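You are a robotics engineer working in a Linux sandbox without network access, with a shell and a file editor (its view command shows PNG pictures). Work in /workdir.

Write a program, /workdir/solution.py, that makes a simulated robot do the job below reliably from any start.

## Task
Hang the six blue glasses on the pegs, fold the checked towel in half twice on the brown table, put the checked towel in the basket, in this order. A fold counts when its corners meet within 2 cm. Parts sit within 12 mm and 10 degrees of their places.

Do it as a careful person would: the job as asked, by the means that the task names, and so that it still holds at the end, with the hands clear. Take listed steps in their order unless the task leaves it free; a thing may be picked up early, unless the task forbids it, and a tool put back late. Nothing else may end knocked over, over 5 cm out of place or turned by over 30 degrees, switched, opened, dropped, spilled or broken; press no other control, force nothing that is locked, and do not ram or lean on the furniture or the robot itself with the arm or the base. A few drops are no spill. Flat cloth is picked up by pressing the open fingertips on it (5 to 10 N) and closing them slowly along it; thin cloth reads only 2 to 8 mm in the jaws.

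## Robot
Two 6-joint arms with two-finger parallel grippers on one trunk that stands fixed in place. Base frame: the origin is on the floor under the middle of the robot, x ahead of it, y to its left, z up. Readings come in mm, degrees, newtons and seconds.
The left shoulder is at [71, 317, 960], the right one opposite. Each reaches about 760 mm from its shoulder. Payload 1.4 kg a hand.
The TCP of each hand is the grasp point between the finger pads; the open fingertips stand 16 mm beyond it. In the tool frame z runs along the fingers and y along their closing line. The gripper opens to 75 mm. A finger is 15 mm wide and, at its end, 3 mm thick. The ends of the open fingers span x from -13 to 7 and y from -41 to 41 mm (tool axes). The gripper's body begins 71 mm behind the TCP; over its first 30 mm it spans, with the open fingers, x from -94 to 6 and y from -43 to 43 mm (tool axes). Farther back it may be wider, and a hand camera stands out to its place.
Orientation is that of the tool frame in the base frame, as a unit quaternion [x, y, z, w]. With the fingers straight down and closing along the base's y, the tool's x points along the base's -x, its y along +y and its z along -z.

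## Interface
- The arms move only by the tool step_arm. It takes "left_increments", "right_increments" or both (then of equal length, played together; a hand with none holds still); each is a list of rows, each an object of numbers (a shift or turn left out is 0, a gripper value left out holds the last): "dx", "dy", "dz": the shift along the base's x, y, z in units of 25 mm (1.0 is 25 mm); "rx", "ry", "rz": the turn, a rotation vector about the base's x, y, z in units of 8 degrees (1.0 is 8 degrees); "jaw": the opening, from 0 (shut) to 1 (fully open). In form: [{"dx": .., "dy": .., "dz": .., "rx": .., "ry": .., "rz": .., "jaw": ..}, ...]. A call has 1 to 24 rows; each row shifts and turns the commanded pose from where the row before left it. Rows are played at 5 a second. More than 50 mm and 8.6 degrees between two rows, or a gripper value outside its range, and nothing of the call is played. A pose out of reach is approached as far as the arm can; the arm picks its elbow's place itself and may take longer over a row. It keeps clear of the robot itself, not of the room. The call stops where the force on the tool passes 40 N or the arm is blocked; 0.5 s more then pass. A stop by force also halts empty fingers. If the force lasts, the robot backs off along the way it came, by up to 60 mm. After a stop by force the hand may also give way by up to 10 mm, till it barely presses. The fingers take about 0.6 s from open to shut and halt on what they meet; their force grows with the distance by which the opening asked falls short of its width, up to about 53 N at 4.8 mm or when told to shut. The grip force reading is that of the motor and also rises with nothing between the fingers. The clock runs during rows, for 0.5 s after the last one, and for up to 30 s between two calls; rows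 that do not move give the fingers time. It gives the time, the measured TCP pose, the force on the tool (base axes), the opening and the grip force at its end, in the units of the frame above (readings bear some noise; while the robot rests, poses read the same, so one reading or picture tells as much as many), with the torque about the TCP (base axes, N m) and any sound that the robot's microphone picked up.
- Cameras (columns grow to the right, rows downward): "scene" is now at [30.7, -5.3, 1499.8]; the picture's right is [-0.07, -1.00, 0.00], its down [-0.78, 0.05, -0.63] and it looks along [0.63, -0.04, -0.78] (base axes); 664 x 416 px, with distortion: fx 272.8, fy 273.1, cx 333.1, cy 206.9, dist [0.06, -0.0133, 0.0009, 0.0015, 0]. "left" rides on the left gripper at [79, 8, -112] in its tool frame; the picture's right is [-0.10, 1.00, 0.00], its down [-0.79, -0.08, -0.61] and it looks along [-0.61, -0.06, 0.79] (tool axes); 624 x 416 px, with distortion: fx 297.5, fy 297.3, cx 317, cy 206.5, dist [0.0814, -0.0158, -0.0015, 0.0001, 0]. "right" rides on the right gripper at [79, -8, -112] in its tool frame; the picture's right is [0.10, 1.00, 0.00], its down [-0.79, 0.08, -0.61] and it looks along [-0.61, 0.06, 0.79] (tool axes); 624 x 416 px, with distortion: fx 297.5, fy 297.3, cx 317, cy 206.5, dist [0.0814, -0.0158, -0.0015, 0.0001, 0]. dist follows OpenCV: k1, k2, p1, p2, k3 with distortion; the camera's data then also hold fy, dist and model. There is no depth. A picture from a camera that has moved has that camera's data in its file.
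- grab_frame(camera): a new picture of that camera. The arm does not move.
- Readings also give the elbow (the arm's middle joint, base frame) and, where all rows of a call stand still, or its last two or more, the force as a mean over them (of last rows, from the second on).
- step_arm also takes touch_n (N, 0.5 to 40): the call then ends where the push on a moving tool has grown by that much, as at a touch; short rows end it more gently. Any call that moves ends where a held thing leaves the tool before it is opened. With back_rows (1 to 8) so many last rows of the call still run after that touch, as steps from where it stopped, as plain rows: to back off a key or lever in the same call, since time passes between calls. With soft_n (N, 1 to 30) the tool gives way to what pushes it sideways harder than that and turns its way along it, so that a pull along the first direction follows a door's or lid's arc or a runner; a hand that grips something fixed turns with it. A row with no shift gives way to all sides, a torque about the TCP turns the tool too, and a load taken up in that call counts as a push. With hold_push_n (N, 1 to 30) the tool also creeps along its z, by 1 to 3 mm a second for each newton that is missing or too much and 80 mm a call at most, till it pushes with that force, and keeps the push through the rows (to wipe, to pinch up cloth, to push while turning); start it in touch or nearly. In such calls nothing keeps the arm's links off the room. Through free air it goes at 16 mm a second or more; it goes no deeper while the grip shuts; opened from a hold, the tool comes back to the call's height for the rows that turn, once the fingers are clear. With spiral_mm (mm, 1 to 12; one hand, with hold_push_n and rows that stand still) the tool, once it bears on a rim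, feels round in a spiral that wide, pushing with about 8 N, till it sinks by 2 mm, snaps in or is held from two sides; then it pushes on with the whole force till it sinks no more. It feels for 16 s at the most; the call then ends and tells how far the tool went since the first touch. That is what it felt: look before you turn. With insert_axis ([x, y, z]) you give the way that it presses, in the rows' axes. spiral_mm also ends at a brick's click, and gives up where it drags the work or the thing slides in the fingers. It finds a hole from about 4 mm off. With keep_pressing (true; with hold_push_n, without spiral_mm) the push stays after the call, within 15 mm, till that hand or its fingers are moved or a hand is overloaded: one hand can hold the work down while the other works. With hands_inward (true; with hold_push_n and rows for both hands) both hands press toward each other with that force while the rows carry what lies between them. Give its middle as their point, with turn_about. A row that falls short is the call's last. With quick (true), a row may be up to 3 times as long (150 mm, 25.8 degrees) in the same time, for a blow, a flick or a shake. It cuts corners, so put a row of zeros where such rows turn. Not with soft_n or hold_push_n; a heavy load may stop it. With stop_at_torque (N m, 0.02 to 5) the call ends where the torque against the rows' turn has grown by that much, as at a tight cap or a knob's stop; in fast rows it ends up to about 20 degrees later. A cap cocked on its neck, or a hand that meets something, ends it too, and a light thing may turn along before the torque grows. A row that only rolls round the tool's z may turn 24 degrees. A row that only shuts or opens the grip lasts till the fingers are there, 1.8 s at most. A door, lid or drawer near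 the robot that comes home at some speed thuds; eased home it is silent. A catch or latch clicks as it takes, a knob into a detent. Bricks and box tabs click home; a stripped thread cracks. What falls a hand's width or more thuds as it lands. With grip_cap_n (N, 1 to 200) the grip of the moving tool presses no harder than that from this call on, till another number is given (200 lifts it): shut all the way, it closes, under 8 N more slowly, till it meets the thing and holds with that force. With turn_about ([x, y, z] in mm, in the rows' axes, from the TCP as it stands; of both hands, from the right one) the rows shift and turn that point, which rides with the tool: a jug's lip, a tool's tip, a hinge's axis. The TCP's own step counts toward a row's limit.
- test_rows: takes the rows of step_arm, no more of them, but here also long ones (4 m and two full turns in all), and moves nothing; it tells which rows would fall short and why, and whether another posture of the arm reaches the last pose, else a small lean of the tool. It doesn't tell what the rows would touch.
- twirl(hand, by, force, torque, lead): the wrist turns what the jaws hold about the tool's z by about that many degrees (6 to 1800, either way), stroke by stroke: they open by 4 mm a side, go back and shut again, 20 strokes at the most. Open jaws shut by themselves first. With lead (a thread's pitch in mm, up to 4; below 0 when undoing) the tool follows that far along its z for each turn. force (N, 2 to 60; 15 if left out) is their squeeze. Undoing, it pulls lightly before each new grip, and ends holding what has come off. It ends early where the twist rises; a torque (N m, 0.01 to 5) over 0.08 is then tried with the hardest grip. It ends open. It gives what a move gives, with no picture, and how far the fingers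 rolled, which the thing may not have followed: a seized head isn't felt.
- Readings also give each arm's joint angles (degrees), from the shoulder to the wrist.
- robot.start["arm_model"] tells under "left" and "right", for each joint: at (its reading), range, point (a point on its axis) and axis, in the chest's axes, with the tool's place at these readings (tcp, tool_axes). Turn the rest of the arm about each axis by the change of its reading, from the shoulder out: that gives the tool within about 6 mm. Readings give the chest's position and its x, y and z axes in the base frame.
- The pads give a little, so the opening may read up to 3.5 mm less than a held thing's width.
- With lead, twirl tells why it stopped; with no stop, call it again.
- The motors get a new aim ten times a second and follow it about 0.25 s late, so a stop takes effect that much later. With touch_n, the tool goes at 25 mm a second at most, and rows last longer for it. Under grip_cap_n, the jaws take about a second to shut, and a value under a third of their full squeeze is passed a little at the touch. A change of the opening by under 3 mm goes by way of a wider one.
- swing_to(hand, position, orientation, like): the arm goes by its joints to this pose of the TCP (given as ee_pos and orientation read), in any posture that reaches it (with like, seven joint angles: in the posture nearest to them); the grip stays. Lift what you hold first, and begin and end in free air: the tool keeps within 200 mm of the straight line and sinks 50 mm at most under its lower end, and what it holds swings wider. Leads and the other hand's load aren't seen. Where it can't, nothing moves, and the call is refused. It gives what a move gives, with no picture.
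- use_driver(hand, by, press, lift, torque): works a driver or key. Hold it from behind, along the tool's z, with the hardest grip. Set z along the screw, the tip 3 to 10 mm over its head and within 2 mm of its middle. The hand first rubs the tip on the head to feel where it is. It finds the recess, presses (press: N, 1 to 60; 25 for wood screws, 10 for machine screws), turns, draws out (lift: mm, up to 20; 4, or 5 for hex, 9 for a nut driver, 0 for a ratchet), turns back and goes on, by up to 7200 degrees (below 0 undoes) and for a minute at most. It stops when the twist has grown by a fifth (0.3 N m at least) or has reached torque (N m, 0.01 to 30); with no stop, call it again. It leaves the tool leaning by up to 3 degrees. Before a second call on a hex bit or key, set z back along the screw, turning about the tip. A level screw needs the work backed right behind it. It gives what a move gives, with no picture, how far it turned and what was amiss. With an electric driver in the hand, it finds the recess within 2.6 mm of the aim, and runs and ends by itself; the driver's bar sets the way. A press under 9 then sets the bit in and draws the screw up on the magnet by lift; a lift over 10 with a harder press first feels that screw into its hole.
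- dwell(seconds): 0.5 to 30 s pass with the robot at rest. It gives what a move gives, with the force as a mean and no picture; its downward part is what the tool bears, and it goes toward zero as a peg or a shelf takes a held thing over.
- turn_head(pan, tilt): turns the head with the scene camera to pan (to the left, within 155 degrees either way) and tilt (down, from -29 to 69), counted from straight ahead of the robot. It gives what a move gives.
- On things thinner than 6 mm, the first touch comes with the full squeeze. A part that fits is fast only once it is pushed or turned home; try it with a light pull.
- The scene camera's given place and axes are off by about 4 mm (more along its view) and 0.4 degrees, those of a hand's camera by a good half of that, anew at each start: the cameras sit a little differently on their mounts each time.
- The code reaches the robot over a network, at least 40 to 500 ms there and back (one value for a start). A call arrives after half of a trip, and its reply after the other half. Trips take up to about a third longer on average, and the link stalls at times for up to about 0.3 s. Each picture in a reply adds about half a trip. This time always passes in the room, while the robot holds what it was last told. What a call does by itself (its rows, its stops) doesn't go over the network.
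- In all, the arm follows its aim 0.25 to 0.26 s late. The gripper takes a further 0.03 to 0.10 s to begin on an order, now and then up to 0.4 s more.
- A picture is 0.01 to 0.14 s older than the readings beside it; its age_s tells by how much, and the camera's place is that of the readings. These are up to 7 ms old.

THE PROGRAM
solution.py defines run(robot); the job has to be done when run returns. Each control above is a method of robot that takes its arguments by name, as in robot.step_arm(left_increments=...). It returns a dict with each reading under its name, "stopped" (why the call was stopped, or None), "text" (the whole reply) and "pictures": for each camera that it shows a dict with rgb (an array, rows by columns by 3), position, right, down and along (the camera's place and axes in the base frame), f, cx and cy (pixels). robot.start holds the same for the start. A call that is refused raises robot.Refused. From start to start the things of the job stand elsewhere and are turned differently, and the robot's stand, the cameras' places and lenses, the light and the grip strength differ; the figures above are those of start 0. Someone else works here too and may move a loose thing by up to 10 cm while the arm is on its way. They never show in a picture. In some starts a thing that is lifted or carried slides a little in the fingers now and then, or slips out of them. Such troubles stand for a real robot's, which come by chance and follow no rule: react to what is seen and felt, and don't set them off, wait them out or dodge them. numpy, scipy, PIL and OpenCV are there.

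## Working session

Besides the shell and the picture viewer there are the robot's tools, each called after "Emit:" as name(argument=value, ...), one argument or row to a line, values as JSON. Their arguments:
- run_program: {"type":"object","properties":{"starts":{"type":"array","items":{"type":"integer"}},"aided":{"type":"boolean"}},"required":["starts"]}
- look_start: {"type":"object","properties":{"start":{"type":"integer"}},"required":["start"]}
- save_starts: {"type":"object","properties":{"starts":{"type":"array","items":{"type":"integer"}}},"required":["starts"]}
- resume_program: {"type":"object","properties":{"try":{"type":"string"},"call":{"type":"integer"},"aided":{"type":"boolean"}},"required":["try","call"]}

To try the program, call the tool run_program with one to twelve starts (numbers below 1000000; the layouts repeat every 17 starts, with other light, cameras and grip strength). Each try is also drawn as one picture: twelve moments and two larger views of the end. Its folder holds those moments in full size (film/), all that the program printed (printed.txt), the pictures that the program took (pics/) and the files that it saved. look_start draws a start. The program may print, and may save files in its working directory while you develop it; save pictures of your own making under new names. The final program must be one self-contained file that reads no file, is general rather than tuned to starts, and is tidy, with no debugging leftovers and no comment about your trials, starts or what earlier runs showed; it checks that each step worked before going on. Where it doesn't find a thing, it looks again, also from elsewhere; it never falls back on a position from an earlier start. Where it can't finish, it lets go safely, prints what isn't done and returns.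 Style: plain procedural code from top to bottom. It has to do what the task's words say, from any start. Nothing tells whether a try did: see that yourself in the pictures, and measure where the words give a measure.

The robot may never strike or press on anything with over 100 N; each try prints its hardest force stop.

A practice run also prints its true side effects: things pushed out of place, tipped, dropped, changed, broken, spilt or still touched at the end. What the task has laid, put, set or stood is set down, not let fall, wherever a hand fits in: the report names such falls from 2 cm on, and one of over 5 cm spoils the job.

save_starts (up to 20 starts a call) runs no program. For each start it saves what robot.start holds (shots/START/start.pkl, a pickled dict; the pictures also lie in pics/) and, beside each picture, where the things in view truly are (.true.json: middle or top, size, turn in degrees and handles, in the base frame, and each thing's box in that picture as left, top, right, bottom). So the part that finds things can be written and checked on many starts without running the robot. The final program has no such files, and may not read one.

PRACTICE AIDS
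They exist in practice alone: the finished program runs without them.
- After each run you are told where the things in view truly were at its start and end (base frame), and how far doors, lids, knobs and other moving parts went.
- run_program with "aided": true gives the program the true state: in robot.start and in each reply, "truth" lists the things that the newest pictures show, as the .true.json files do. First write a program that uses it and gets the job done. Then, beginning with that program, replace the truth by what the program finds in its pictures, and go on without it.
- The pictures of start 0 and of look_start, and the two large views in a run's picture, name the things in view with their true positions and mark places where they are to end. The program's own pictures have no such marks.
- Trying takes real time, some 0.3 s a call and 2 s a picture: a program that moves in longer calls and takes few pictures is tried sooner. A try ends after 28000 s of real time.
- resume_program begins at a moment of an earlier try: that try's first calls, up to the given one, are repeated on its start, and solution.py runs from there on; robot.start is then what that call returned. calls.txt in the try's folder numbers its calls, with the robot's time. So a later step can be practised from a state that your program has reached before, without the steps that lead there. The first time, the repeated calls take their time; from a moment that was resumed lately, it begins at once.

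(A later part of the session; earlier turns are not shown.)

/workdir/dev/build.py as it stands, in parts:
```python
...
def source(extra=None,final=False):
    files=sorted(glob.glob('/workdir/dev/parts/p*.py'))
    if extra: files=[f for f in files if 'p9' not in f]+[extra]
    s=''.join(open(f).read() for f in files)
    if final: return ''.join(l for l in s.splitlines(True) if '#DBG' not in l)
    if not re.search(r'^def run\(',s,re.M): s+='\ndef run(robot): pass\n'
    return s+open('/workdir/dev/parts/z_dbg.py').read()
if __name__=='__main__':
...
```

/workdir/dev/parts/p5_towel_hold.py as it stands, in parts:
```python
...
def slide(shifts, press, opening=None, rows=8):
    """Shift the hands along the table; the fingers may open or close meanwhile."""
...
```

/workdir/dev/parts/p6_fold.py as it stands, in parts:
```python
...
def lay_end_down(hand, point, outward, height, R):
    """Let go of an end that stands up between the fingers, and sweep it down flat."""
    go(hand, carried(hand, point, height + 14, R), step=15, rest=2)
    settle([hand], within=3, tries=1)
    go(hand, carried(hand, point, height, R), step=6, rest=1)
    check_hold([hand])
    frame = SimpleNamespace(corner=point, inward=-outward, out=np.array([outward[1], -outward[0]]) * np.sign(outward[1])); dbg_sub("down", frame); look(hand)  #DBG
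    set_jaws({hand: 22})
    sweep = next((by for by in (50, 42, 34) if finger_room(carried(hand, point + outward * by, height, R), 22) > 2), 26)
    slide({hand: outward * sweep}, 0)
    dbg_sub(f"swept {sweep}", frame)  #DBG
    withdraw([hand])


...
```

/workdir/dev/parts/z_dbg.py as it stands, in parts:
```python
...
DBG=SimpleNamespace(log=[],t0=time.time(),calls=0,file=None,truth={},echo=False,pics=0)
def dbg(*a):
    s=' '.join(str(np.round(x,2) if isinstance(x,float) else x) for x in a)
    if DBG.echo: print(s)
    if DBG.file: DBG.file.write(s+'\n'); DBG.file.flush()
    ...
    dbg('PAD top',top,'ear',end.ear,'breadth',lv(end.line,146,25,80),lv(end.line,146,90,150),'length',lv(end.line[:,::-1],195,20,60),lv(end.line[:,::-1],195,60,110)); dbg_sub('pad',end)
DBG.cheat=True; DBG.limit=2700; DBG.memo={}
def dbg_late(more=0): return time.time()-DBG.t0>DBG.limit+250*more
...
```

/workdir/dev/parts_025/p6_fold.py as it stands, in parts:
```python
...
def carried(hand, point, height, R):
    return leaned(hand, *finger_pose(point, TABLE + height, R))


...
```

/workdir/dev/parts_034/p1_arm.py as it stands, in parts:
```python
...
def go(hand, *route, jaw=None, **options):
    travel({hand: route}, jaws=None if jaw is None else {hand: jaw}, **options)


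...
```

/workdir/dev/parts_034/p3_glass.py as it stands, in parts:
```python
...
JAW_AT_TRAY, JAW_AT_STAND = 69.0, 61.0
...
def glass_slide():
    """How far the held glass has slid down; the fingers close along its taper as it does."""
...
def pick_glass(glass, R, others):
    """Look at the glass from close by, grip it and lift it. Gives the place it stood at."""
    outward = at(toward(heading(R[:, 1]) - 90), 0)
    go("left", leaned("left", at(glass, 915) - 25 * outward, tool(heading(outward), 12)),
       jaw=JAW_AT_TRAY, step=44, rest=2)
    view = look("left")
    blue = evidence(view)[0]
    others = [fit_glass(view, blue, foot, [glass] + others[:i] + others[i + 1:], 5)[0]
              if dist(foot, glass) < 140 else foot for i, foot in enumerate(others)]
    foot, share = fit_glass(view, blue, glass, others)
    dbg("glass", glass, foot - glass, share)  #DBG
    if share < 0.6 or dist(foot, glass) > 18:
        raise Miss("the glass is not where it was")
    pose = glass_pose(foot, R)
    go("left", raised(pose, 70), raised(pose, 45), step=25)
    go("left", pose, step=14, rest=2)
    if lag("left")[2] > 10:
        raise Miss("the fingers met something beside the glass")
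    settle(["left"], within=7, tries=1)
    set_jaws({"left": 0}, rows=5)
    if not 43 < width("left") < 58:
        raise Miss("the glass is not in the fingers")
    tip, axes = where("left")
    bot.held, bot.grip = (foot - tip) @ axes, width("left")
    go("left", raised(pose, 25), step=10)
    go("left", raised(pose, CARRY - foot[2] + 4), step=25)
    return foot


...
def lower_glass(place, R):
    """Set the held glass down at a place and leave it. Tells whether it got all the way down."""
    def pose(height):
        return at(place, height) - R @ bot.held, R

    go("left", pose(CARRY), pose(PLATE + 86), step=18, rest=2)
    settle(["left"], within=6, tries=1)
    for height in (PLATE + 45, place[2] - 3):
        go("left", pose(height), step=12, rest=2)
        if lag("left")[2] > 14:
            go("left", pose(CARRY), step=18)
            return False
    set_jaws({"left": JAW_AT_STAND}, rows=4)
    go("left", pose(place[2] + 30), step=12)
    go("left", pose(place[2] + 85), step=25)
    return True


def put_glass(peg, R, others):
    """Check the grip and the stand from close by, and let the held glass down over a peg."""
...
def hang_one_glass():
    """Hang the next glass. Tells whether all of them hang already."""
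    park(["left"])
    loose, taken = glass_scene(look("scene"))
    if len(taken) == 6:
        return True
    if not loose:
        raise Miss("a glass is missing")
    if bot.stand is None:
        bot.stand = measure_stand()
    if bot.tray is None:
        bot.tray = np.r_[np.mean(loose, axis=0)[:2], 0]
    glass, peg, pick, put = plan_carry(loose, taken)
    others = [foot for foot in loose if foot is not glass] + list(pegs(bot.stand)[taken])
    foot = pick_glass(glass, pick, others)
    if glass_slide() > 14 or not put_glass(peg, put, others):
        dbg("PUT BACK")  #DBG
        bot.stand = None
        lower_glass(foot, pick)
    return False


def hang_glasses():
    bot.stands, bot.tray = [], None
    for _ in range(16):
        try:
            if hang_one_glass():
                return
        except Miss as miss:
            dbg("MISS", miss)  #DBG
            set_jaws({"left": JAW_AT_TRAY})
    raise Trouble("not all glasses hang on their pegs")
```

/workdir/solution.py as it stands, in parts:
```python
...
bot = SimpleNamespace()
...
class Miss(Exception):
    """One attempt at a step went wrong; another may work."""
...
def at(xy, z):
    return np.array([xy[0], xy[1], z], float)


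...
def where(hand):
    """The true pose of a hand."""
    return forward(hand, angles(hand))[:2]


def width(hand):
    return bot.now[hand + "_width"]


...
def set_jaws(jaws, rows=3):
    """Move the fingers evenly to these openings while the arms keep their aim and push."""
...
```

```bash
cd /workdir/dev; sed -n 20,150p parts/p3*; python3 - <<'E'
def sub(f,a,b):
    s=open(f).read(); assert s.count(a)==1,(f,a,s.count(a)); open(f,'w').write(s.replace(a,b))
sub('parts/p6_fold.py','''    slide({hand: outward * sweep}, 0)
''','''    go(hand, carried(hand, point + outward * sweep, height, R), step=7, rest=1)
''')
E
python3 t_d4.py walk 2>&1 | cut -c1-170 | grep -v -E 'chosen|TRY|held moves'
```

```text
def pegs(stand):
    return on_stand(stand, list(itertools.product((-36.25, 36.25), (-72, 0, 72), [0])))


def stand_solids(stand):
    plate = on_stand(stand, list(itertools.product((-69.5, 69.5), np.linspace(-110, 110, 4), (-6, 0))))
    return [plate] + [solid(peg, PEG) for peg in pegs(stand)]


def paint(view, solids):
    """The pixels that these convex solids cover."""
    mask = np.zeros(view["u"].shape, np.uint8)
    for points in solids:
        X = (points - view["place"]) @ view["axes"].T
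        points = points[np.hypot(X[:, 0], X[:, 1]) < 1.8 * X[:, 2]]
        if len(points) > 5:
            hull = cv2.convexHull(project(view, points).astype(np.float32))[:, 0]
            out = hull - hull.mean(0)
            hull -= 0.5 * out / (np.linalg.norm(out, axis=1)[:, None] + 1e-6)
            cv2.fillConvexPoly(mask, np.round(hull * 16).astype(np.int32), 1, shift=4)
    return mask


def evidence(view):
    """For each pixel, from -1 to 1, whether it shows a blue glass and whether the red stand."""
    u, v, free = view["u"], view["v"], ~robot_mask(view)
    blue = np.clip((v - u - 0.12) / 0.2, -1, 1)
    blue = np.where(view["light"][..., 2] > 0.25, blue, np.minimum(blue, -0.3))
    red = np.clip(np.minimum(u - 0.55, u + v - 0.28) / 0.12, -1, 1)
    return (blue * free).astype(np.float32), (red * (free & ~grown(blue > 0, 2))).astype(np.float32)


def fit(view, layer, solids_of, guess, spread):
    """The values near guess whose solids best cover the layer, and their share of agreement."""
    guess, spread = np.array(guess, float), np.array(spread, float)
    size = np.sqrt(paint(view, solids_of(guess)).sum() + 100.0)

    def cost(x):
        mask = paint(view, solids_of(guess + x * spread))
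        return 0.3 * x @ x - cv2.mean(layer, mask)[0] * cv2.countNonZero(mask) / size

    x = np.zeros(len(guess))
    for step in (0.8, -0.3):
        simplex = x + np.vstack([0 * x, step * np.eye(len(x))])
        x = minimize(cost, x, method="Nelder-Mead",
                     options=dict(initial_simplex=simplex, xatol=0.03, fatol=0.05, maxfev=120)).x
    under = layer[paint(view, solids_of(guess + x * spread)) > 0]
    return guess + x * spread, float(under.sum() / (np.abs(under).sum() + 0.15 * len(under) + 20))


def fit_glass(view, blue, guess, others, spread=10):
    """Foot of the glass near guess, and how well it agrees with the picture."""
    layer = np.where(paint(view, [solid(foot, GLASS) for foot in others]) > 0, np.minimum(blue, 0), blue)
    xy, share = fit(view, layer, lambda xy: [solid(at(xy, guess[2]), GLASS)], guess[:2], (spread, spread))
    return at(xy, guess[2]), share


def find_stand(view, red):
    grid = plan_grid((550, 300), 400, 4.0)
    cover = cv2.blur(from_above(view, red, grid, PLATE), (55, 35))
    xy = grid[np.unravel_index(cover.argmax(), cover.shape)]
    guesses = [np.r_[xy, angle] for angle in (0, 60, -60)] + bot.stands[-1:]
    fits = [fit(view, red, stand_solids, guess, (25, 25, 15)) for guess in guesses]
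    return max(fits, key=lambda found: red[paint(view, stand_solids(found[0])) > 0].sum())


def find_glasses(view, blue, known):
    """Feet of all glasses that stand in view, beginning with the known ones."""
    grid, glasses = plan_grid((550, 250), 450, 3.0), list(known)
    while len(glasses) < 6:
        layer = np.where(paint(view, [solid(foot, GLASS) for foot in glasses]) > 0, np.minimum(blue, 0), blue)
        score = sum(cv2.filter2D(from_above(view, layer, grid, TABLE + 4 + height), -1,
                                 disc(radius / 3) / disc(radius / 3).sum()) for radius, height in GLASS)
        for foot in glasses:
            score[np.linalg.norm(grid - foot[:2], axis=2) < 45] = -1
        if score.max() < 0.5:
            break
        glasses.append(at(grid[np.unravel_index(score.argmax(), score.shape)], TABLE + 4))
        for i in 2 * list(range(len(glasses) - 1, len(known) - 1, -1)):
            if dist(glasses[i], glasses[-1]) < 140:
                glasses[i] = fit_glass(view, blue, glasses[i], glasses[:i] + glasses[i + 1:], 20)[0]
    return glasses


def glass_scene(view):
    """The loose glasses and the numbers of the pegs that bear one."""
    blue, red = evidence(view)
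    stand, share = find_stand(view, red)
    if share < 0.3:
        raise Miss("the stand is not to be seen")
    if not bot.stands or np.abs(stand - bot.stands[-1]).max() > 5:
        bot.stands.append(stand)
        bot.stand = None
    places = pegs(stand)
    taken = []
    for i, peg in enumerate(places):
        tops = project(view, solid(peg, ((16, 95), (8, 95), (12, 60)))).round().astype(int)
        under = blue[np.clip(tops[:, 1], 0, len(blue) - 1), np.clip(tops[:, 0], 0, blue.shape[1] - 1)]
        if (under > 0).mean() > 0.85:
            taken.append(i)
    loose = find_glasses(view, blue, places[taken])[len(taken):]
    dbg("scene: stand", stand, share, "taken", taken, "loose", np.array(loose).tolist() and np.array(loose)[:, :2].round().tolist())  #DBG
    return loose, taken


# ---------------------------------------------------------------- hanging the glasses

HOLD = np.array([-8.0, 0.0, -26.0])     # from the fingertips to where a glass's axis is gripped
TAPER = 0.124                           # of a glass's width, for each mm of its height
GRIP_HEIGHT = 77.0                      # above the rim
CARRY = 868.0                           # height of a carried rim: above all other glasses
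JAW_AT_TRAY, JAW_AT_STAND = 69.0, 61.0


def glass_pose(foot, R):
    return foot + UP * GRIP_HEIGHT - R @ HOLD, R


def hand_gap(pose, opening, posts):
    """The gap between a hand and upright posts (x, y, radius, top)."""
    balls = [(x, side * (opening + thick) / 2, z, thick / 2) for side in (-1, 1) for x in (-14, -2)
             for z, thick in ((0, 3), (-15, 8), (-30, 14), (-50, 23))]
    balls += [(x, y, -100, 16) for x in (-85, -45, -10) for y in (-45, 0, 45)]
    balls = np.array(balls + [(40, 0, -150, 22), (*CAMERA, 26), (0, 0, -150, 45)], float)
    centres, posts = pose[0] + balls[:, :3] @ pose[1].T, np.array(list(posts) + [(0, 0, 2000, TABLE - 20)])
    beside = np.linalg.norm(centres[:, None, :2] - posts[:, :2], axis=2) - posts[:, 2]
    above = centres[:, 2:] - posts[:, 3]
    gaps = np.where((beside > 0) & (above > 0), np.hypot(beside, above), np.maximum(beside, above))
    return (gaps - balls[:, 3:]).min()


== layout 16 014_start135
   PUSH TRAY 19.7 -89.2
   lift: span 185 swing -1.4 twists [29. -6.] kept 1 lean 0
   NEXT {'left': np.float64(2.5369989441221543), 'right': np.float64(0.5350527559561192)}
   lift: span 217.3 swing 74.7 twists [90. 90.] kept 1 lean 14
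   lift: span 217.3 swing 74.7 twists [90. 90.] kept 1 lean 14
   NEXT {'right': 2.517781755069346}
   lift: span 313.7 swing -64.4 twists [ 23. -79.] kept 1 lean 0
   lift: span 313.7 swing -64.4 twists [ 23. -79.] kept 1 lean 0
cpu 10.2 robot 132
== layout 14 014_start133
   lift: span 185 swing -1.8 twists [ 24. -15.] kept 1 lean 0
   NEXT {'left': np.float64(2.53815701180596), 'right': np.float64(0.5370204586118302)}
   lift: span 217.1 swing 74.7 twists [90. 90.] kept 1 lean 14
   lift: span 217.1 swing 74.7 twists [90. 90.] kept 1 lean 14
   NEXT {'right': 2.519700560333452}
   lift: span 278.0 swing -65.4 twists [-66. -65.] kept 1 lean 0
   lift: span 278.0 swing -65.4 twists [-66. -65.] kept 1 lean 0
   NEXT {'left': 2.4943900161745223}
   lift: span 216.7 swing 63.7 twists [89. 79.] kept 1 lean 14
   lift: span 216.7 swing 63.7 twists [89. 79.] kept 1 lean 14
   NEXT {'right': 2.519700560333452}
   lift: span 269.8 swing -75.0 twists [-85. -90.] kept 1 lean 0
   lift: span 269.8 swing -75.0 twists [-84. -90.] kept 1 lean 0
cpu 14.9 robot 199
== layout 13 014_start132
   lift: span 185 swing -3.5 twists [ 9. -9.] kept 1 lean 0
   NEXT {'left': np.float64(2.508085779689182), 'right': np.float64(0.5087189051632457)}
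   lift: span 216.7 swing 74.5 twists [90. 90.] kept 0 lean 0
   lift: span 216.7 swing 74.5 twists [90. 90.] kept 0 lean 0
   NEXT {'right': 2.4959333693409174}
   lift: span 265.6 swing -65.5 twists [-62. -65.] kept 1 lean 0
   lift: span 265.6 swing -65.5 twists [-61. -65.] kept 1 lean 0
   NEXT {'left': 2.477512357903079}
   lift: span 212.3 swing 52.9 twists [-56.  68.] kept 1 lean 14
   lift: span 212.3 swing 52.9 twists [-56.  68.] kept 1 lean 14
   NEXT {'right': 2.4982741384540756}
   lift: span 269.2 swing -73.8 twists [-90. -89.] kept 0.5 lean 0
   lift: span 267.7 swing -75.3 twists [-90. -75.] kept 1 lean 14
cpu 16.2 robot 198
== layout 12 014_start131
   lift: span 185 swing -1.5 twists [26. -4.] kept 1 lean 0
   NEXT {'left': np.float64(2.53845965881193), 'right': np.float64(0.5368327294119326)}
   lift: span 211.8 swing 77.8 twists [90. 63.] kept 1 lean 14
   lift: span 211.8 swing 77.8 twists [90. 63.] kept 1 lean 14
   NEAR 7.7 93.3 23.7
   NEXT {'right': 2.5219996981758275}
   lift: span 292.6 swing -75.3 twists [-90. -90.] kept 1 lean 14
   lift: span 291.5 swing -76.6 twists [-90. -77.] kept 0.5 lean 0
cpu 9.5 robot 118
== layout 11 014_start130
   PUSH TRAY 21.3 85.7
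   lift: span 185 swing -1.7 twists [22. -0.] kept 1 lean 0
   NEXT {'left': np.float64(2.4614873508040875), 'right': np.float64(0.6079577429102827)}
   lift: span 213.8 swing 64.1 twists [90. 79.] kept 1 lean 14
   lift: span 213.8 swing 64.1 twists [90. 79.] kept 1 lean 14
   NEXT {'right': 2.593437196310336}
   lift: span 301.4 swing -86.2 twists [-90. -90.] kept 0.5 lean 0
   lift: span 302.0 swing -87.5 twists [-90. -87.] kept 0.5 lean 0
cpu 11.6 robot 134
== layout 7 014_start126
   lift: span 185 swing -2.2 twists [ 25. -14.] kept 1 lean 0
   NEXT {'left': np.float64(2.5112966955871894), 'right': np.float64(0.5094627662001588)}
   lift: span 217.2 swing 74.6 twists [90. 90.] kept 1 lean 14
   lift: span 217.2 swing 74.6 twists [90. 90.] kept 1 lean 14
   NEXT {'right': 2.4930628503019334}
   lift: span 274.1 swing -65.5 twists [-67. -65.] kept 1 lean 0
   lift: span 274.1 swing -65.5 twists [-66. -65.] kept 1 lean 0
   NEXT {'left': 2.47100459005394}
   lift: span 217.9 swing 83.5 twists [90. 90.] kept 1 lean 14
   lift: span 217.0 swing 63.7 twists [90. 79.] kept 1 lean 14
   NEXT {'right': 2.4930628503019334}
   lift: span 261.7 swing -65.5 twists [-77. -66.] kept 1 lean 0
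   lift: span 261.7 swing -65.5 twists [-76. -66.] kept 1 lean 0
cpu 16.4 robot 203
== layout 6 014_start125
   lift: span 185 swing -2.7 twists [ 20. -11.] kept 1 lean 0
   NEXT {'left': np.float64(2.5082266113909784), 'right': np.float64(0.5087060922991209)}
   lift: span 216.9 swing 74.8 twists [90. 90.] kept 1 lean 14
   lift: span 216.9 swing 74.8 twists [90. 90.] kept 1 lean 14
   NEXT {'right': 2.4912142752159805}
   lift: span 271.3 swing -65.5 twists [-66. -66.] kept 1 lean 0
   lift: span 271.3 swing -65.5 twists [-66. -66.] kept 1 lean 0
   NEXT {'left': 2.4704395995318382}
   lift: span 218.0 swing 72.5 twists [54. 90.] kept 1 lean 0
   lift: span 217.0 swing 63.7 twists [90. 79.] kept 1 lean 14
   NEXT {'right': 2.4912142752159805}
   lift: span 261.7 swing -65.5 twists [-77. -65.] kept 1 lean 0
   lift: span 261.7 swing -65.5 twists [-76. -65.] kept 1 lean 0
cpu 15.6 robot 202
== layout 4 014_start123
   lift: span 185 swing -2.3 twists [25. -9.] kept 1 lean 0
   NEXT {'left': np.float64(2.5477985846992515), 'right': np.float64(0.527615654366066)}
   lift: span 217.2 swing 74.6 twists [90. 90.] kept 0.5 lean 0
   lift: span 217.2 swing 74.6 twists [90. 90.] kept 0.5 lean 0
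   NEXT {'right': 2.5113885797486923}
   lift: span 306.3 swing -65.5 twists [-70. -66.] kept 1 lean 0
   lift: span 306.3 swing -65.5 twists [-69. -66.] kept 1 lean 0
cpu 9.3 robot 117
== layout 2 014_start121
   lift: span 185 swing -0.9 twists [ 27. -11.] kept 1 lean 0
   NEXT {'left': np.float64(2.5383541516010353), 'right': np.float64(0.537053839691914)}
   lift: span 211.8 swing 78.0 twists [90. 63.] kept 1 lean 28
   lift: span 211.8 swing 78.0 twists [90. 63.] kept 1 lean 28
   NEAR 8.9 96.8 23.5
   NEXT {'right': 2.522221478774945}
   lift: span 289.7 swing -75.2 twists [-90. -90.] kept 1 lean 0
   lift: span 288.6 swing -76.6 twists [-90. -77.] kept 1 lean 0
cpu 10.1 robot 119
== layout 1 014_start120
   lift: span 185 swing -1.4 twists [23. -6.] kept 1 lean 0
   NEXT {'left': np.float64(2.5093206240323527), 'right': np.float64(0.5652420213498088)}
   lift: span 217.1 swing 74.7 twists [90. 90.] kept 1 lean 14
   lift: span 217.1 swing 74.7 twists [90. 90.] kept 1 lean 14
   NEXT {'right': 2.548466501796378}
   lift: span 292.8 swing -64.3 twists [ 24. -79.] kept 1 lean 0
   lift: span 292.8 swing -64.3 twists [ 24. -79.] kept 1 lean 0
cpu 9.6 robot 118
== layout 0 014_start119
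   lift: span 185 swing -2.3 twists [ 25. -10.] kept 1 lean 0
   NEXT {'left': np.float64(2.4929701845611048), 'right': np.float64(0.5273832506734447)}
   lift: span 210.5 swing 65.7 twists [90. 66.] kept 1 lean 0
   lift: span 210.5 swing 65.7 twists [90. 66.] kept 1 lean 0
   NEXT {'right': 2.513699517022654}
   lift: span 264.0 swing -54.2 twists [  5. -54.] kept 1 lean 0
   lift: span 264.0 swing -54.2 twists [  5. -54.] kept 1 lean 0
   NEXT {'left': 2.4481297111240723}
   lift: span 217.1 swing 61.3 twists [90. 90.] kept 1 lean 14
   lift: span 217.1 swing 61.3 twists [90. 90.] kept 1 lean 14
   NEXT {'right': 2.5113916826905216}
   lift: span 267.2 swing -62.6 twists [ 25. -90.] kept 1 lean 0
   lift: span 267.2 swing -62.6 twists [ 25. -90.] kept 1 lean 0
cpu 15.4 robot 201
== layout 9 013_start111
   PUSH TRAY 28 -93.2
   lift: span 185 swing -1.0 twists [28. -4.] kept 1 lean 0
   NEXT {'left': np.float64(2.5386911555150933), 'right': np.float64(0.5364854910577233)}
   lift: span 211.8 swing 77.9 twists [90. 63.] kept 1 lean 28
   lift: span 211.8 swing 77.9 twists [90. 63.] kept 1 lean 28
   NEAR 8.4 92.0 24.0
   NEXT {'right': 2.522895975703411}
   lift: span 263.5 swing -74.8 twists [-90. -90.] kept 1 lean 14
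   lift: span 263.5 swing -74.8 twists [-90. -90.] kept 1 lean 14
   NEXT {'left': 2.4936670561774594}
   lift: span 214.6 swing 53.0 twists [-37.  68.] kept 1 lean 14
   lift: span 214.6 swing 53.0 twists [-37.  68.] kept 1 lean 14
   NEXT {'right': 2.5241389908807403}
   lift: span 264.2 swing -74.1 twists [-90. -89.] kept 1 lean 14
   lift: span 264.2 swing -74.1 twists [-90. -89.] kept 1 lean 14
cpu 18.8 robot 218
== layout 8 013_start110
   lift: span 185 swing -1.1 twists [25. -8.] kept 1 lean 0
   NEXT {'left': np.float64(2.4888236780288038), 'right': np.float64(0.5840044878318998)}
   lift: span 214.3 swing 64.2 twists [90. 79.] kept 1 lean 14
   lift: span 214.3 swing 64.2 twists [90. 79.] kept 1 lean 14
   NEXT {'right': 2.568851941736948}
   lift: span 287.3 swing -76.5 twists [-87. -76.] kept 0.5 lean 0
   lift: span 287.3 swing -76.5 twists [-84. -76.] kept 0.5 lean 0
cpu 10.6 robot 120
== layout 10 011_start78
   PUSH TRAY 28 -85.9
   lift: span 185 swing 1.7 twists [ 29. -13.] kept 1 lean 0
   NEXT {'left': np.float64(2.5069574743689893), 'right': np.float64(0.5003738225849099)}
   lift: span 218.0 swing 74.8 twists [90. 90.] kept 1 lean 28
   lift: span 218.0 swing 74.8 twists [90. 90.] kept 1 lean 28
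   NEXT {'right': 2.4833985108526644}
   lift: span 257.4 swing -54.1 twists [-13. -54.] kept 1 lean 0
   lift: span 257.4 swing -54.1 twists [-14. -54.] kept 1 lean 0
   NEXT {'left': 2.4772858528197386}
   lift: span 216.8 swing 63.4 twists [90. 78.] kept 0.5 lean 0
   lift: span 216.8 swing 63.4 twists [90. 78.] kept 0.5 lean 0
   NEXT {'right': 2.4850786031535512}
   lift: span 251.5 swing -54.2 twists [-22. -54.] kept 1 lean 0
   lift: span 251.5 swing -54.2 twists [-23. -54.] kept 1 lean 0
cpu 19.9 robot 212
== layout 15 010_start66
   PUSH TRAY 28 -85.6
   lift: span 185 swing -3.1 twists [ 18. -11.] kept 1 lean 0
   NEXT {'left': np.float64(2.5092534974714544), 'right': np.float64(0.5190666077885628)}
   lift: span 216.9 swing 74.5 twists [90. 90.] kept 1 lean 14
   lift: span 216.9 swing 74.5 twists [90. 90.] kept 1 lean 14
   NEXT {'right': 2.502666687478106}
   lift: span 279.8 swing -65.4 twists [-67. -65.] kept 1 lean 0
   lift: span 279.8 swing -65.4 twists [-66. -65.] kept 1 lean 0
   NEXT {'left': 2.4448330991998892}
   lift: span 215.6 swing 51.4 twists [-58.  81.] kept 1 lean 14
   lift: span 215.6 swing 51.4 twists [-58.  81.] kept 1 lean 14
   NEXT {'right': 2.5073880150219647}
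   lift: span 254.2 swing -53.1 twists [ 27. -53.] kept 1 lean 0
   lift: span 254.2 swing -53.1 twists [ 27. -53.] kept 1 lean 0
cpu 16.3 robot 219
== layout 5 010_start56
   lift: span 185 swing -2.5 twists [ 27. -11.] kept 1 lean 0
   NEXT {'left': np.float64(2.5022574865013034), 'right': np.float64(0.5181629738760211)}
   lift: span 217.2 swing 74.7 twists [90. 90.] kept 1 lean 14
   lift: span 217.2 swing 74.7 twists [90. 90.] kept 1 lean 14
   NEXT {'right': 2.501961431469409}
   lift: span 271.6 swing -53.2 twists [ 35. -68.] kept 1 lean 0
   lift: span 271.6 swing -53.2 twists [ 35. -68.] kept 1 lean 0
   NEXT {'left': 2.450489847460486}
   lift: span 218.4 swing 60.9 twists [83. 90.] kept 1 lean 0
   lift: span 217.1 swing 62.7 twists [90. 78.] kept 1 lean 0
   NEXT {'right': 2.501961431469409}
   lift: span 261.6 swing -65.4 twists [-80. -65.] kept 1 lean 0
   lift: span 261.6 swing -65.4 twists [-79. -65.] kept 1 lean 0
cpu 14.3 robot 201
== layout 3 010_start54
   lift: span 185 swing 1.5 twists [ 24. -14.] kept 1 lean 0
   NEXT {'left': np.float64(2.4858825663535944), 'right': np.float64(0.5211648632380044)}
   lift: span 216.1 swing 83.9 twists [90. 90.] kept 1 lean 14
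   lift: span 216.1 swing 83.9 twists [90. 90.] kept 1 lean 14
   NEXT {'right': 2.5047300274252287}
   lift: span 260.2 swing -54.2 twists [-13. -54.] kept 1 lean 0
   lift: span 260.2 swing -54.2 twists [-15. -54.] kept 1 lean 0
   NEXT {'left': 2.446521934272012}
   lift: span 217.9 swing 83.2 twists [90. 90.] kept 1 lean 14
   lift: span 218.8 swing 72.2 twists [90. 90.] kept 1 lean 14
   NEXT {'right': 2.503662570924461}
   lift: span 255.7 swing -54.2 twists [-13. -54.] kept 0.5 lean 0
   lift: span 255.7 swing -54.2 twists [-15. -54.] kept 0.5 lean 0
cpu 12.5 robot 201
```

```bash
cd /workdir/dev; python3 - <<'E'
def sub(f,a,b):
    s=open(f).read(); assert s.count(a)==1,(f,a,s.count(a)); open(f,'w').write(s.replace(a,b))
p3='parts/p3_glass.py'
sub(p3,'''    if not 43 < width("left") < 58:
        raise Miss("the glass is not in the fingers")
    tip, axes = where("left")
    bot.held, bot.grip = (foot - tip) @ axes, width("left")
''','''    if not 43 < width("left") < 58:
        raise Miss("the glass is not in the fingers")
    tip, axes = where("left")
    bot.held, bot.grip, bot.taken_from = (foot - tip) @ axes, width("left"), (foot, R)
''')
sub(p3,'''"""Look at the glass from close by, grip it and lift it. Gives the place it stood at."""''','''"""Look at the glass from close by, grip it and lift it."""''')
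sub(p3,'''step=25)
    return foot
''','''step=25)
''')
sub(p3,'''    set_jaws({"left": JAW_AT_STAND}, rows=4)
''','''    set_jaws({"left": JAW_AT_STAND}, rows=4)
    bot.taken_from = None
''')
sub(p3,'''    foot = pick_glass(glass, pick, others)
    if glass_slide() > 14 or not put_glass(peg, put, others):
        dbg("PUT BACK")  #DBG
        bot.stand = None
        lower_glass(foot, pick)
    return False
''','''    pick_glass(glass, pick, others)
    if glass_slide() > 14 or not put_glass(peg, put, others):
        raise Miss("the glass does not go on its peg")
    return False


def free_left_hand():
    """After a miss: set a glass that is still held back where it stood, and open the fingers."""
    for _ in range(3):
        if bot.taken_from and width("left") > 40:
            dbg("PUT BACK")  #DBG
            bot.stand = None
            with suppress(Miss):
                lower_glass(*bot.taken_from)
    bot.taken_from = None
    with suppress(Miss):
        set_jaws({"left": JAW_AT_TRAY})
''')
sub(p3,'''    bot.stands, bot.tray = [], None
''','''    bot.stands, bot.tray, bot.taken_from = [], None, None
''')
sub(p3,'''            set_jaws({"left": JAW_AT_TRAY})
    raise''','''            free_left_hand()
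    raise''')
sub('parts/z_dbg.py','DBG.limit=2700','DBG.limit=3200')
E
python3 t_d4.py folds 0 10 2>&1 | cut -c1-170; python3 build.py final && python3 -m pyflakes ../solution.py; python3 build.py
```

```text
== layout 0 014_start119
   scoop left az 0.0 tilt 0.0 roll 2
   pull 20.0 gap 83.0 disagreement [-0. -0.]
   scoop right az 0.0 tilt 0.0 roll 5
   scoop right az 0.0 tilt 0.0 roll 5
   TRY right askew 0.0 tilt 0.0
   TRY right askew 15.0 tilt 0.0
cpu 9.5 robot 234
== layout 10 011_start78
   PUSH TRAY 28 -85.9
   scoop left az 34.0 tilt 22.0 roll 2
   pull 20.5 gap 41.5 disagreement [ 0. -0.]
   scoop right az 4.0 tilt 0.0 roll 5
   scoop right az 4.0 tilt 0.0 roll 5
   TRY right askew 0.0 tilt 0.0
   TRY right askew 15.0 tilt 0.0
cpu 9.0 robot 249
python3.13: No module named pyflakes
```

Emit:
run_program(
  starts=[163,164,165,166,167,168,169,170,171,172,173,174],
  aided=true,
)

```text
start 163: the program ran to its end; ended at 816 s after 377 calls; force stops 0; side effects: none; picture: runs/035_start163/film.png
truly, at the start (base frame, mm): blue glass middle [491.0, 435.0, 801.0], turned -86.0 degrees; blue glass middle [497.0, 347.0, 801.0], turned -86.0 degrees; blue glass middle [503.0, 260.0, 801.0], turned -86.0 degrees; blue glass middle [401.0, 429.0, 801.0], turned -86.0 degrees; blue glass middle [407.0, 341.0, 801.0], turned -86.0 degrees; blue glass middle [413.0, 254.0, 801.0], turned -86.0 degrees; checked towel middle [521.0, 18.0, 774.0], its own corners [[510.0, 39.0, 751.0], [524.0, -77.0, 763.0], [530.0, 14.0, 813.0], [509.0, 156.0, 751.0]], 21% lying open; brown table top [695.0, -244.0, 750.0], turned -90.0 degrees; towel basket top [529.0, -326.0, 754.0], turned -68.0 degrees; draining tray middle [452.0, 344.0, 755.0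], turned -86.0 degrees; glass stand middle [650.0, 360.0, 787.0], turned -90.0 degrees
truly, at the end (base frame, mm): blue glass middle [612.0, 434.0, 805.0], turned -77.0 degrees; blue glass middle [611.0, 356.0, 805.0], turned -50.0 degrees; blue glass middle [611.0, 292.0, 805.0], turned -49.0 degrees; blue glass middle [690.0, 435.0, 805.0], turned -94.0 degrees; blue glass middle [688.0, 356.0, 805.0], turned -51.0 degrees; blue glass middle [688.0, 285.0, 805.0], turned -59.0 degrees; checked towel middle [521.0, 7.0, 756.0], its own corners [[592.0, 76.0, 754.0], [595.0, -132.0, 752.0], [450.0, -163.0, 751.0], [421.0, 176.0, 754.0]], 66% lying open; brown table top [695.0, -244.0, 750.0], turned -90.0 degrees; towel basket top [478.0, -376.0, 754.0], turned -63.0 degrees; draining tray middle [454.0, 364.0, 755.0], turned -87.0 degrees; basket middle [478.0, -376.0, 775.0], turned -63.0 degrees
Not done: folding the towel and putting it in the basket (late).

start 164: the program ran to its end; ended at 1043 s after 559 calls; force stops 0; side effects: none; picture: runs/035_start164/film.png
truly, at the start (base frame, mm): 
truly, at the end (base frame, mm): blue glass middle [513.0, 508.0, 805.0], turned -89.0 degrees; blue glass middle [513.0, 581.0, 805.0], turned -114.0 degrees; blue glass middle [515.0, 435.0, 805.0], turned -59.0 degrees; blue glass middle [590.0, 579.0, 805.0], turned -115.0 degrees; blue glass middle [589.0, 506.0, 805.0], turned -98.0 degrees; blue glass middle [590.0, 435.0, 805.0], turned -62.0 degrees; checked towel middle [389.0, -167.0, 767.0], its own corners [[316.0, -252.0, 778.0], [354.0, -9.0, 757.0], [352.0, -28.0, 751.0], [321.0, -313.0, 780.0]], 38% lying open; brown table top [596.0, -93.0, 750.0], turned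 -90.0 degrees; towel basket top [424.0, -211.0, 754.0], turned -105.0 degrees; draining tray middle [360.0, 502.0, 755.0], turned -94.0 degrees; basket middle [424.0, -211.0, 775.0], turned -105.0 degrees; tumbler middle [560.0, -475.0, 796.0], turned -90.0 degrees; glass stand middle [550.0, 510.0, 787.0], turned -90.0 degrees; tumbler middle [572.0, -568.0, 796.0], turned -90.0 degrees
Not done: folding the towel and putting it in the basket (late).

start 165: the program ran to its end; ended at 1163 s after 570 calls; force stops 0; side effects: none; picture: runs/035_start165/film.png
truly, at the start (base frame, mm): 
truly, at the end (base frame, mm): blue glass middle [511.0, 436.0, 805.0], turned -108.0 degrees; blue glass middle [516.0, 357.0, 805.0], turned -16.0 degrees; blue glass middle [509.0, 289.0, 805.0], turned -47.0 degrees; blue glass middle [583.0, 428.0, 805.0], turned -118.0 degrees; blue glass middle [586.0, 357.0, 805.0], turned -6.0 degrees; blue glass middle [587.0, 285.0, 805.0], turned -53.0 degrees; checked towel middle [407.0, 1.0, 758.0], its own corners [[357.0, -194.0, 755.0], [352.0, 173.0, 757.0], [363.0, 194.0, 754.0], [365.0, -165.0, 760.0]], 44% lying open; brown table top [595.0, -244.0, 750.0], turned -90.0 degrees; towel basket top [409.0, -364.0, 754.0], turned -91.0 degrees; draining tray middle [359.0, 355.0, 755.0], turned -90.0 degrees; basket middle [409.0, -364.0, 775.0], turned -91.0 degrees; glass stand middle [550.0, 360.0, 787.0], turned -90.0 degrees; tumbler middle [560.0, -625.0, 796.0], turned -90.0 degrees
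Not done: folding the towel and putting it in the basket (late).

start 166: the program ran to its end; ended at 1103 s after 495 calls; force stops 0; side effects: none; picture: runs/035_start166/film.png
truly, at the start (base frame, mm): 
truly, at the end (base frame, mm): blue glass middle [613.0, 382.0, 805.0], turned -55.0 degrees; blue glass middle [614.0, 306.0, 805.0], turned -51.0 degrees; blue glass middle [613.0, 243.0, 805.0], turned -59.0 degrees; blue glass middle [687.0, 380.0, 805.0], turned -98.0 degrees; blue glass middle [689.0, 312.0, 805.0], turned -54.0 degrees; blue glass middle [690.0, 239.0, 805.0], turned -52.0 degrees; checked towel middle [461.0, -45.0, 752.0], its own corners [[404.0, -239.0, 751.0], [400.0, 124.0, 751.0], [410.0, 150.0, 751.0], [404.0, -218.0, 753.0]], 51% lying open; brown table top [696.0, -293.0, 750.0], turned -90.0 degrees; towel basket top [512.0, -413.0, 754.0], turned -77.0 degrees; draining tray middle [455.0, 310.0, 755.0], turned -90.0 degrees; basket middle [512.0, -413.0, 775.0], turned -77.0 degrees
Not done: folding the towel and putting it in the basket (late).

start 167: the program ran to its end; ended at 1098 s after 548 calls; force stops 0; side effects: none; picture: runs/035_start167/film.png
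truly, at the start (base frame, mm): 
truly, at the end (base frame, mm): blue glass middle [515.0, 435.0, 805.0], turned -109.0 degrees; blue glass middle [518.0, 360.0, 805.0], turned -17.0 degrees; blue glass middle [517.0, 285.0, 805.0], turned -41.0 degrees; blue glass middle [589.0, 428.0, 805.0], turned -108.0 degrees; blue glass middle [590.0, 357.0, 805.0], turned -9.0 degrees; blue glass middle [586.0, 291.0, 805.0], turned -45.0 degrees; checked towel middle [524.0, -42.0, 756.0], its own corners [[316.0, 35.0, 753.0], [651.0, 74.0, 761.0], [581.0, -126.0, 756.0], [450.0, -135.0, 753.0]], 74% lying open; brown table top [595.0, -244.0, 750.0], turned -90.0 degrees; towel basket top [422.0, -387.0, 754.0], turned -96.0 degrees; draining tray middle [358.0, 350.0, 755.0], turned -92.0 degrees; basket middle [422.0, -387.0, 775.0], turned -96.0 degrees; glass stand middle [550.0, 360.0, 787.0], turned -90.0 degrees; tumbler middle [560.0, -625.0, 796.0], turned -90.0 degrees
Not done: folding the towel and putting it in the basket (late).

start 168: the program ran to its end; ended at 949 s after 462 calls; force stops 0; side effects: none; picture: runs/035_start168/film.png
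truly, at the start (base frame, mm): 
truly, at the end (base frame, mm): blue glass middle [609.0, 484.0, 805.0], turned -78.0 degrees; blue glass middle [608.0, 345.0, 805.0], turned -62.0 degrees; blue glass middle [606.0, 409.0, 805.0], turned -63.0 degrees; blue glass middle [683.0, 483.0, 805.0], turned -84.0 degrees; blue glass middle [683.0, 406.0, 805.0], turned -50.0 degrees; blue glass middle [681.0, 336.0, 805.0], turned -63.0 degrees; checked towel middle [527.0, 7.0, 759.0], its own corners [[529.0, 177.0, 777.0], [488.0, -115.0, 769.0], [466.0, -126.0, 764.0], [518.0, 159.0, 771.0]], 27% lying open; brown table top [695.0, -194.0, 750.0], turned -90.0 degrees; towel basket top [539.0, -296.0, 754.0], turned -101.0 degrees; draining tray middle [460.0, 416.0, 755.0], turned -87.0 degrees; basket middle [539.0, -296.0, 775.0], turned -101.0 degrees
Not done: folding the towel and putting it in the basket (late).

start 169: the program ran to its end; ended at 1144 s after 509 calls; force stops 0; side effects: none; picture: runs/035_start169/film.png
truly, at the start (base frame, mm): 
truly, at the end (base frame, mm): blue glass middle [567.0, 431.0, 805.0], turned -104.0 degrees; blue glass middle [567.0, 357.0, 805.0], turned -24.0 degrees; blue glass middle [565.0, 285.0, 805.0], turned -61.0 degrees; blue glass middle [638.0, 429.0, 805.0], turned -43.0 degrees; blue glass middle [638.0, 357.0, 805.0], turned -38.0 degrees; blue glass middle [637.0, 284.0, 805.0], turned -48.0 degrees; checked towel middle [368.0, -69.0, 758.0], its own corners [[318.0, -178.0, 755.0], [321.0, -186.0, 764.0], [268.0, 15.0, 755.0], [306.0, -170.0, 751.0]], 33% lying open; brown table top [645.0, -244.0, 750.0], turned -90.0 degrees; towel basket top [485.0, -392.0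, 754.0], turned -115.0 degrees; draining tray middle [408.0, 342.0, 755.0], turned -90.0 degrees; basket middle [485.0, -392.0, 775.0], turned -115.0 degrees; glass stand middle [600.0, 360.0, 787.0], turned -90.0 degrees
Not done: folding the towel and putting it in the basket (late).

start 170: the program ran to its end; ended at 854 s after 431 calls; force stops 0; side effects: none; picture: runs/035_start170/film.png
truly, at the start (base frame, mm): 
truly, at the end (base frame, mm): blue glass middle [686.0, 384.0, 805.0], turned -41.0 degrees; blue glass middle [616.0, 530.0, 805.0], turned -129.0 degrees; blue glass middle [612.0, 458.0, 805.0], turned -52.0 degrees; blue glass middle [686.0, 533.0, 805.0], turned -64.0 degrees; blue glass middle [612.0, 384.0, 805.0], turned -96.0 degrees; blue glass middle [687.0, 457.0, 805.0], turned -90.0 degrees; checked towel middle [494.0, 70.0, 764.0], its own corners [[471.0, -94.0, 776.0], [501.0, 229.0, 761.0], [486.0, 202.0, 765.0], [516.0, -58.0, 764.0]], 24% lying open; brown table top [695.0, -144.0, 750.0], turned -90.0 degrees; towel basket top [499.0, -316.0, 754.0], turned -70.0 degrees; draining tray middle [450.0, 458.0, 755.0], turned -99.0 degrees; basket middle [499.0, -316.0, 775.0], turned -70.0 degrees
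Not done: folding the towel and putting it in the basket (late).

start 171: the program ran to its end; ended at 830 s after 449 calls; force stops 0; side effects: none; picture: runs/035_start171/film.png
truly, at the start (base frame, mm): 
truly, at the end (base frame, mm): blue glass middle [512.0, 536.0, 805.0], turned -107.0 degrees; blue glass middle [516.0, 462.0, 805.0], turned -106.0 degrees; blue glass middle [513.0, 384.0, 805.0], turned -56.0 degrees; blue glass middle [586.0, 527.0, 805.0], turned -118.0 degrees; blue glass middle [589.0, 457.0, 805.0], turned -102.0 degrees; blue glass middle [589.0, 384.0, 805.0], turned -66.0 degrees; checked towel middle [418.0, 73.0, 753.0], its own corners [[372.0, 260.0, 768.0], [355.0, -110.0, 756.0], [363.0, -120.0, 751.0], [362.0, 241.0, 766.0]], 51% lying open; brown table top [596.0, -143.0, 750.0], turned -90.0 degrees; towel basket top [436.0, -315.0, 754.0], turned -111.0 degrees; draining tray middle [358.0, 436.0, 755.0], turned -89.0 degrees; basket middle [436.0, -315.0, 775.0], turned -111.0 degrees; glass stand middle [550.0, 460.0, 787.0], turned -90.0 degrees; tumbler middle [560.0, -525.0, 796.0], turned -90.0 degrees; tumbler middle [572.0, -618.0, 796.0], turned -90.0 degrees
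Not done: folding the towel and putting it in the basket (late).

start 172: the program ran to its end; ended at 993 s after 533 calls; force stops 0; side effects: none; picture: runs/035_start172/film.png
truly, at the start (base frame, mm): 
truly, at the end (base frame, mm): blue glass middle [510.0, 434.0, 805.0], turned -107.0 degrees; blue glass middle [511.0, 358.0, 805.0], turned -16.0 degrees; blue glass middle [511.0, 286.0, 805.0], turned -41.0 degrees; blue glass middle [582.0, 428.0, 805.0], turned -119.0 degrees; blue glass middle [581.0, 359.0, 805.0], turned -7.0 degrees; blue glass middle [583.0, 285.0, 805.0], turned 7.0 degrees; checked towel middle [418.0, -31.0, 752.0], its own corners [[339.0, 151.0, 755.0], [382.0, -203.0, 764.0], [371.0, -225.0, 756.0], [335.0, 147.0, 751.0]], 51% lying open; brown table top [595.0, -244.0, 750.0], turned -90.0 degrees; towel basket top [456.0, -399.0, 754.0], turned -83.0 degrees; draining tray middle [355.0, 344.0, 755.0], turned -92.0 degrees; basket middle [456.0, -399.0, 775.0], turned -83.0 degrees; glass stand middle [550.0, 360.0, 787.0], turned -90.0 degrees; tumbler middle [560.0, -625.0, 796.0], turned -90.0 degrees
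Not done: folding the towel and putting it in the basket (late).

start 173: the program ran to its end; ended at 924 s after 483 calls; force stops 0; side effects: none; picture: runs/035_start173/film.png
truly, at the start (base frame, mm): blue glass middle [490.0, 521.0, 801.0], turned -86.0 degrees; blue glass middle [496.0, 434.0, 801.0], turned -86.0 degrees; blue glass middle [502.0, 346.0, 801.0], turned -86.0 degrees; blue glass middle [400.0, 515.0, 801.0], turned -86.0 degrees; blue glass middle [406.0, 427.0, 801.0], turned -86.0 degrees; blue glass middle [412.0, 340.0, 801.0], turned -86.0 degrees; checked towel middle [521.0, 118.0, 774.0], its own corners [[510.0, 139.0, 751.0], [524.0, 23.0, 763.0], [530.0, 114.0, 813.0], [509.0, 256.0, 751.0]], 21% lying open; brown table top [696.0, -143.0, 750.0], turned -90.0 degrees; towel basket top [538.0, -289.0, 754.0], turned -66.0 degrees; draining tray middle [451.0, 431.0, 755.0], turned -86.0 degrees; glass stand middle [650.0, 460.0, 787.0], turned -90.0 degrees
truly, at the end (base frame, mm): blue glass middle [618.0, 535.0, 805.0], turned -153.0 degrees; blue glass middle [614.0, 458.0, 805.0], turned -49.0 degrees; blue glass middle [617.0, 386.0, 805.0], turned -62.0 degrees; blue glass middle [692.0, 530.0, 805.0], turned -88.0 degrees; blue glass middle [690.0, 456.0, 805.0], turned -54.0 degrees; blue glass middle [691.0, 386.0, 805.0], turned -71.0 degrees; checked towel middle [482.0, 84.0, 754.0], its own corners [[411.0, 270.0, 751.0], [449.0, -105.0, 757.0], [437.0, -103.0, 751.0], [413.0, 264.0, 756.0]], 49% lying open; brown table top [696.0, -143.0, 750.0], turned -90.0 degrees; towel basket top [525.0, -299.0, 754.0], turned -63.0 degrees; draining tray middle [451.0, 431.0, 755.0],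 turned -86.0 degrees; basket middle [525.0, -299.0, 775.0], turned -63.0 degrees
Not done: folding the towel and putting it in the basket (late).

start 174: the program ran to its end; ended at 473 s after 250 calls; force stops 0; side effects: none; picture: runs/035_start174/film.png
truly, at the start (base frame, mm): blue glass middle [458.0, 373.0, 801.0], turned -97.0 degrees; blue glass middle [447.0, 286.0, 801.0], turned -97.0 degrees; blue glass middle [437.0, 199.0, 801.0], turned -97.0 degrees; blue glass middle [368.0, 384.0, 801.0], turned -97.0 degrees; blue glass middle [358.0, 297.0, 801.0], turned -97.0 degrees; blue glass middle [347.0, 210.0, 801.0], turned -97.0 degrees; checked towel middle [471.0, -32.0, 774.0], its own corners [[460.0, -11.0, 751.0], [474.0, -127.0, 763.0], [480.0, -36.0, 813.0], [459.0, 106.0, 751.0]], 21% lying open; towel basket top [440.0, -409.0, 754.0], turned -89.0 degrees; draining tray middle [403.0, 292.0, 755.0], turned -97.0 degrees; basket middle [440.0, -409.0, 775.0], turned -89.0 degrees
truly, at the end (base frame, mm): blue glass middle [601.0, 245.0, 805.0], turned -18.0 degrees; blue glass middle [423.0, 284.0, 781.0], turned -53.0 degrees; blue glass middle [436.0, 199.0, 801.0], turned -97.0 degrees; blue glass middle [621.0, 393.0, 805.0], turned -178.0 degrees; blue glass middle [609.0, 319.0, 805.0], turned -70.0 degrees; blue glass middle [476.0, 304.0, 785.0], turned -72.0 degrees; checked towel middle [471.0, -32.0, 774.0], its own corners [[460.0, -11.0, 751.0], [474.0, -127.0, 763.0], [480.0, -36.0, 813.0], [459.0, 106.0, 751.0]], 21% lying open; brown table top [645.0, -294.0, 750.0], turned -90.0 degrees; draining tray middle [402.0, 292.0, 755.0], turned -97.0 degrees; glass stand middle [576.0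, 327.0, 787.0], turned -99.0 degrees; basket middle [440.0, -409.0, 775.0], turned -89.0 degrees
Not done: hanging the glasses; folding the towel and putting it in the basket (not all glasses hang on their pegs).
```

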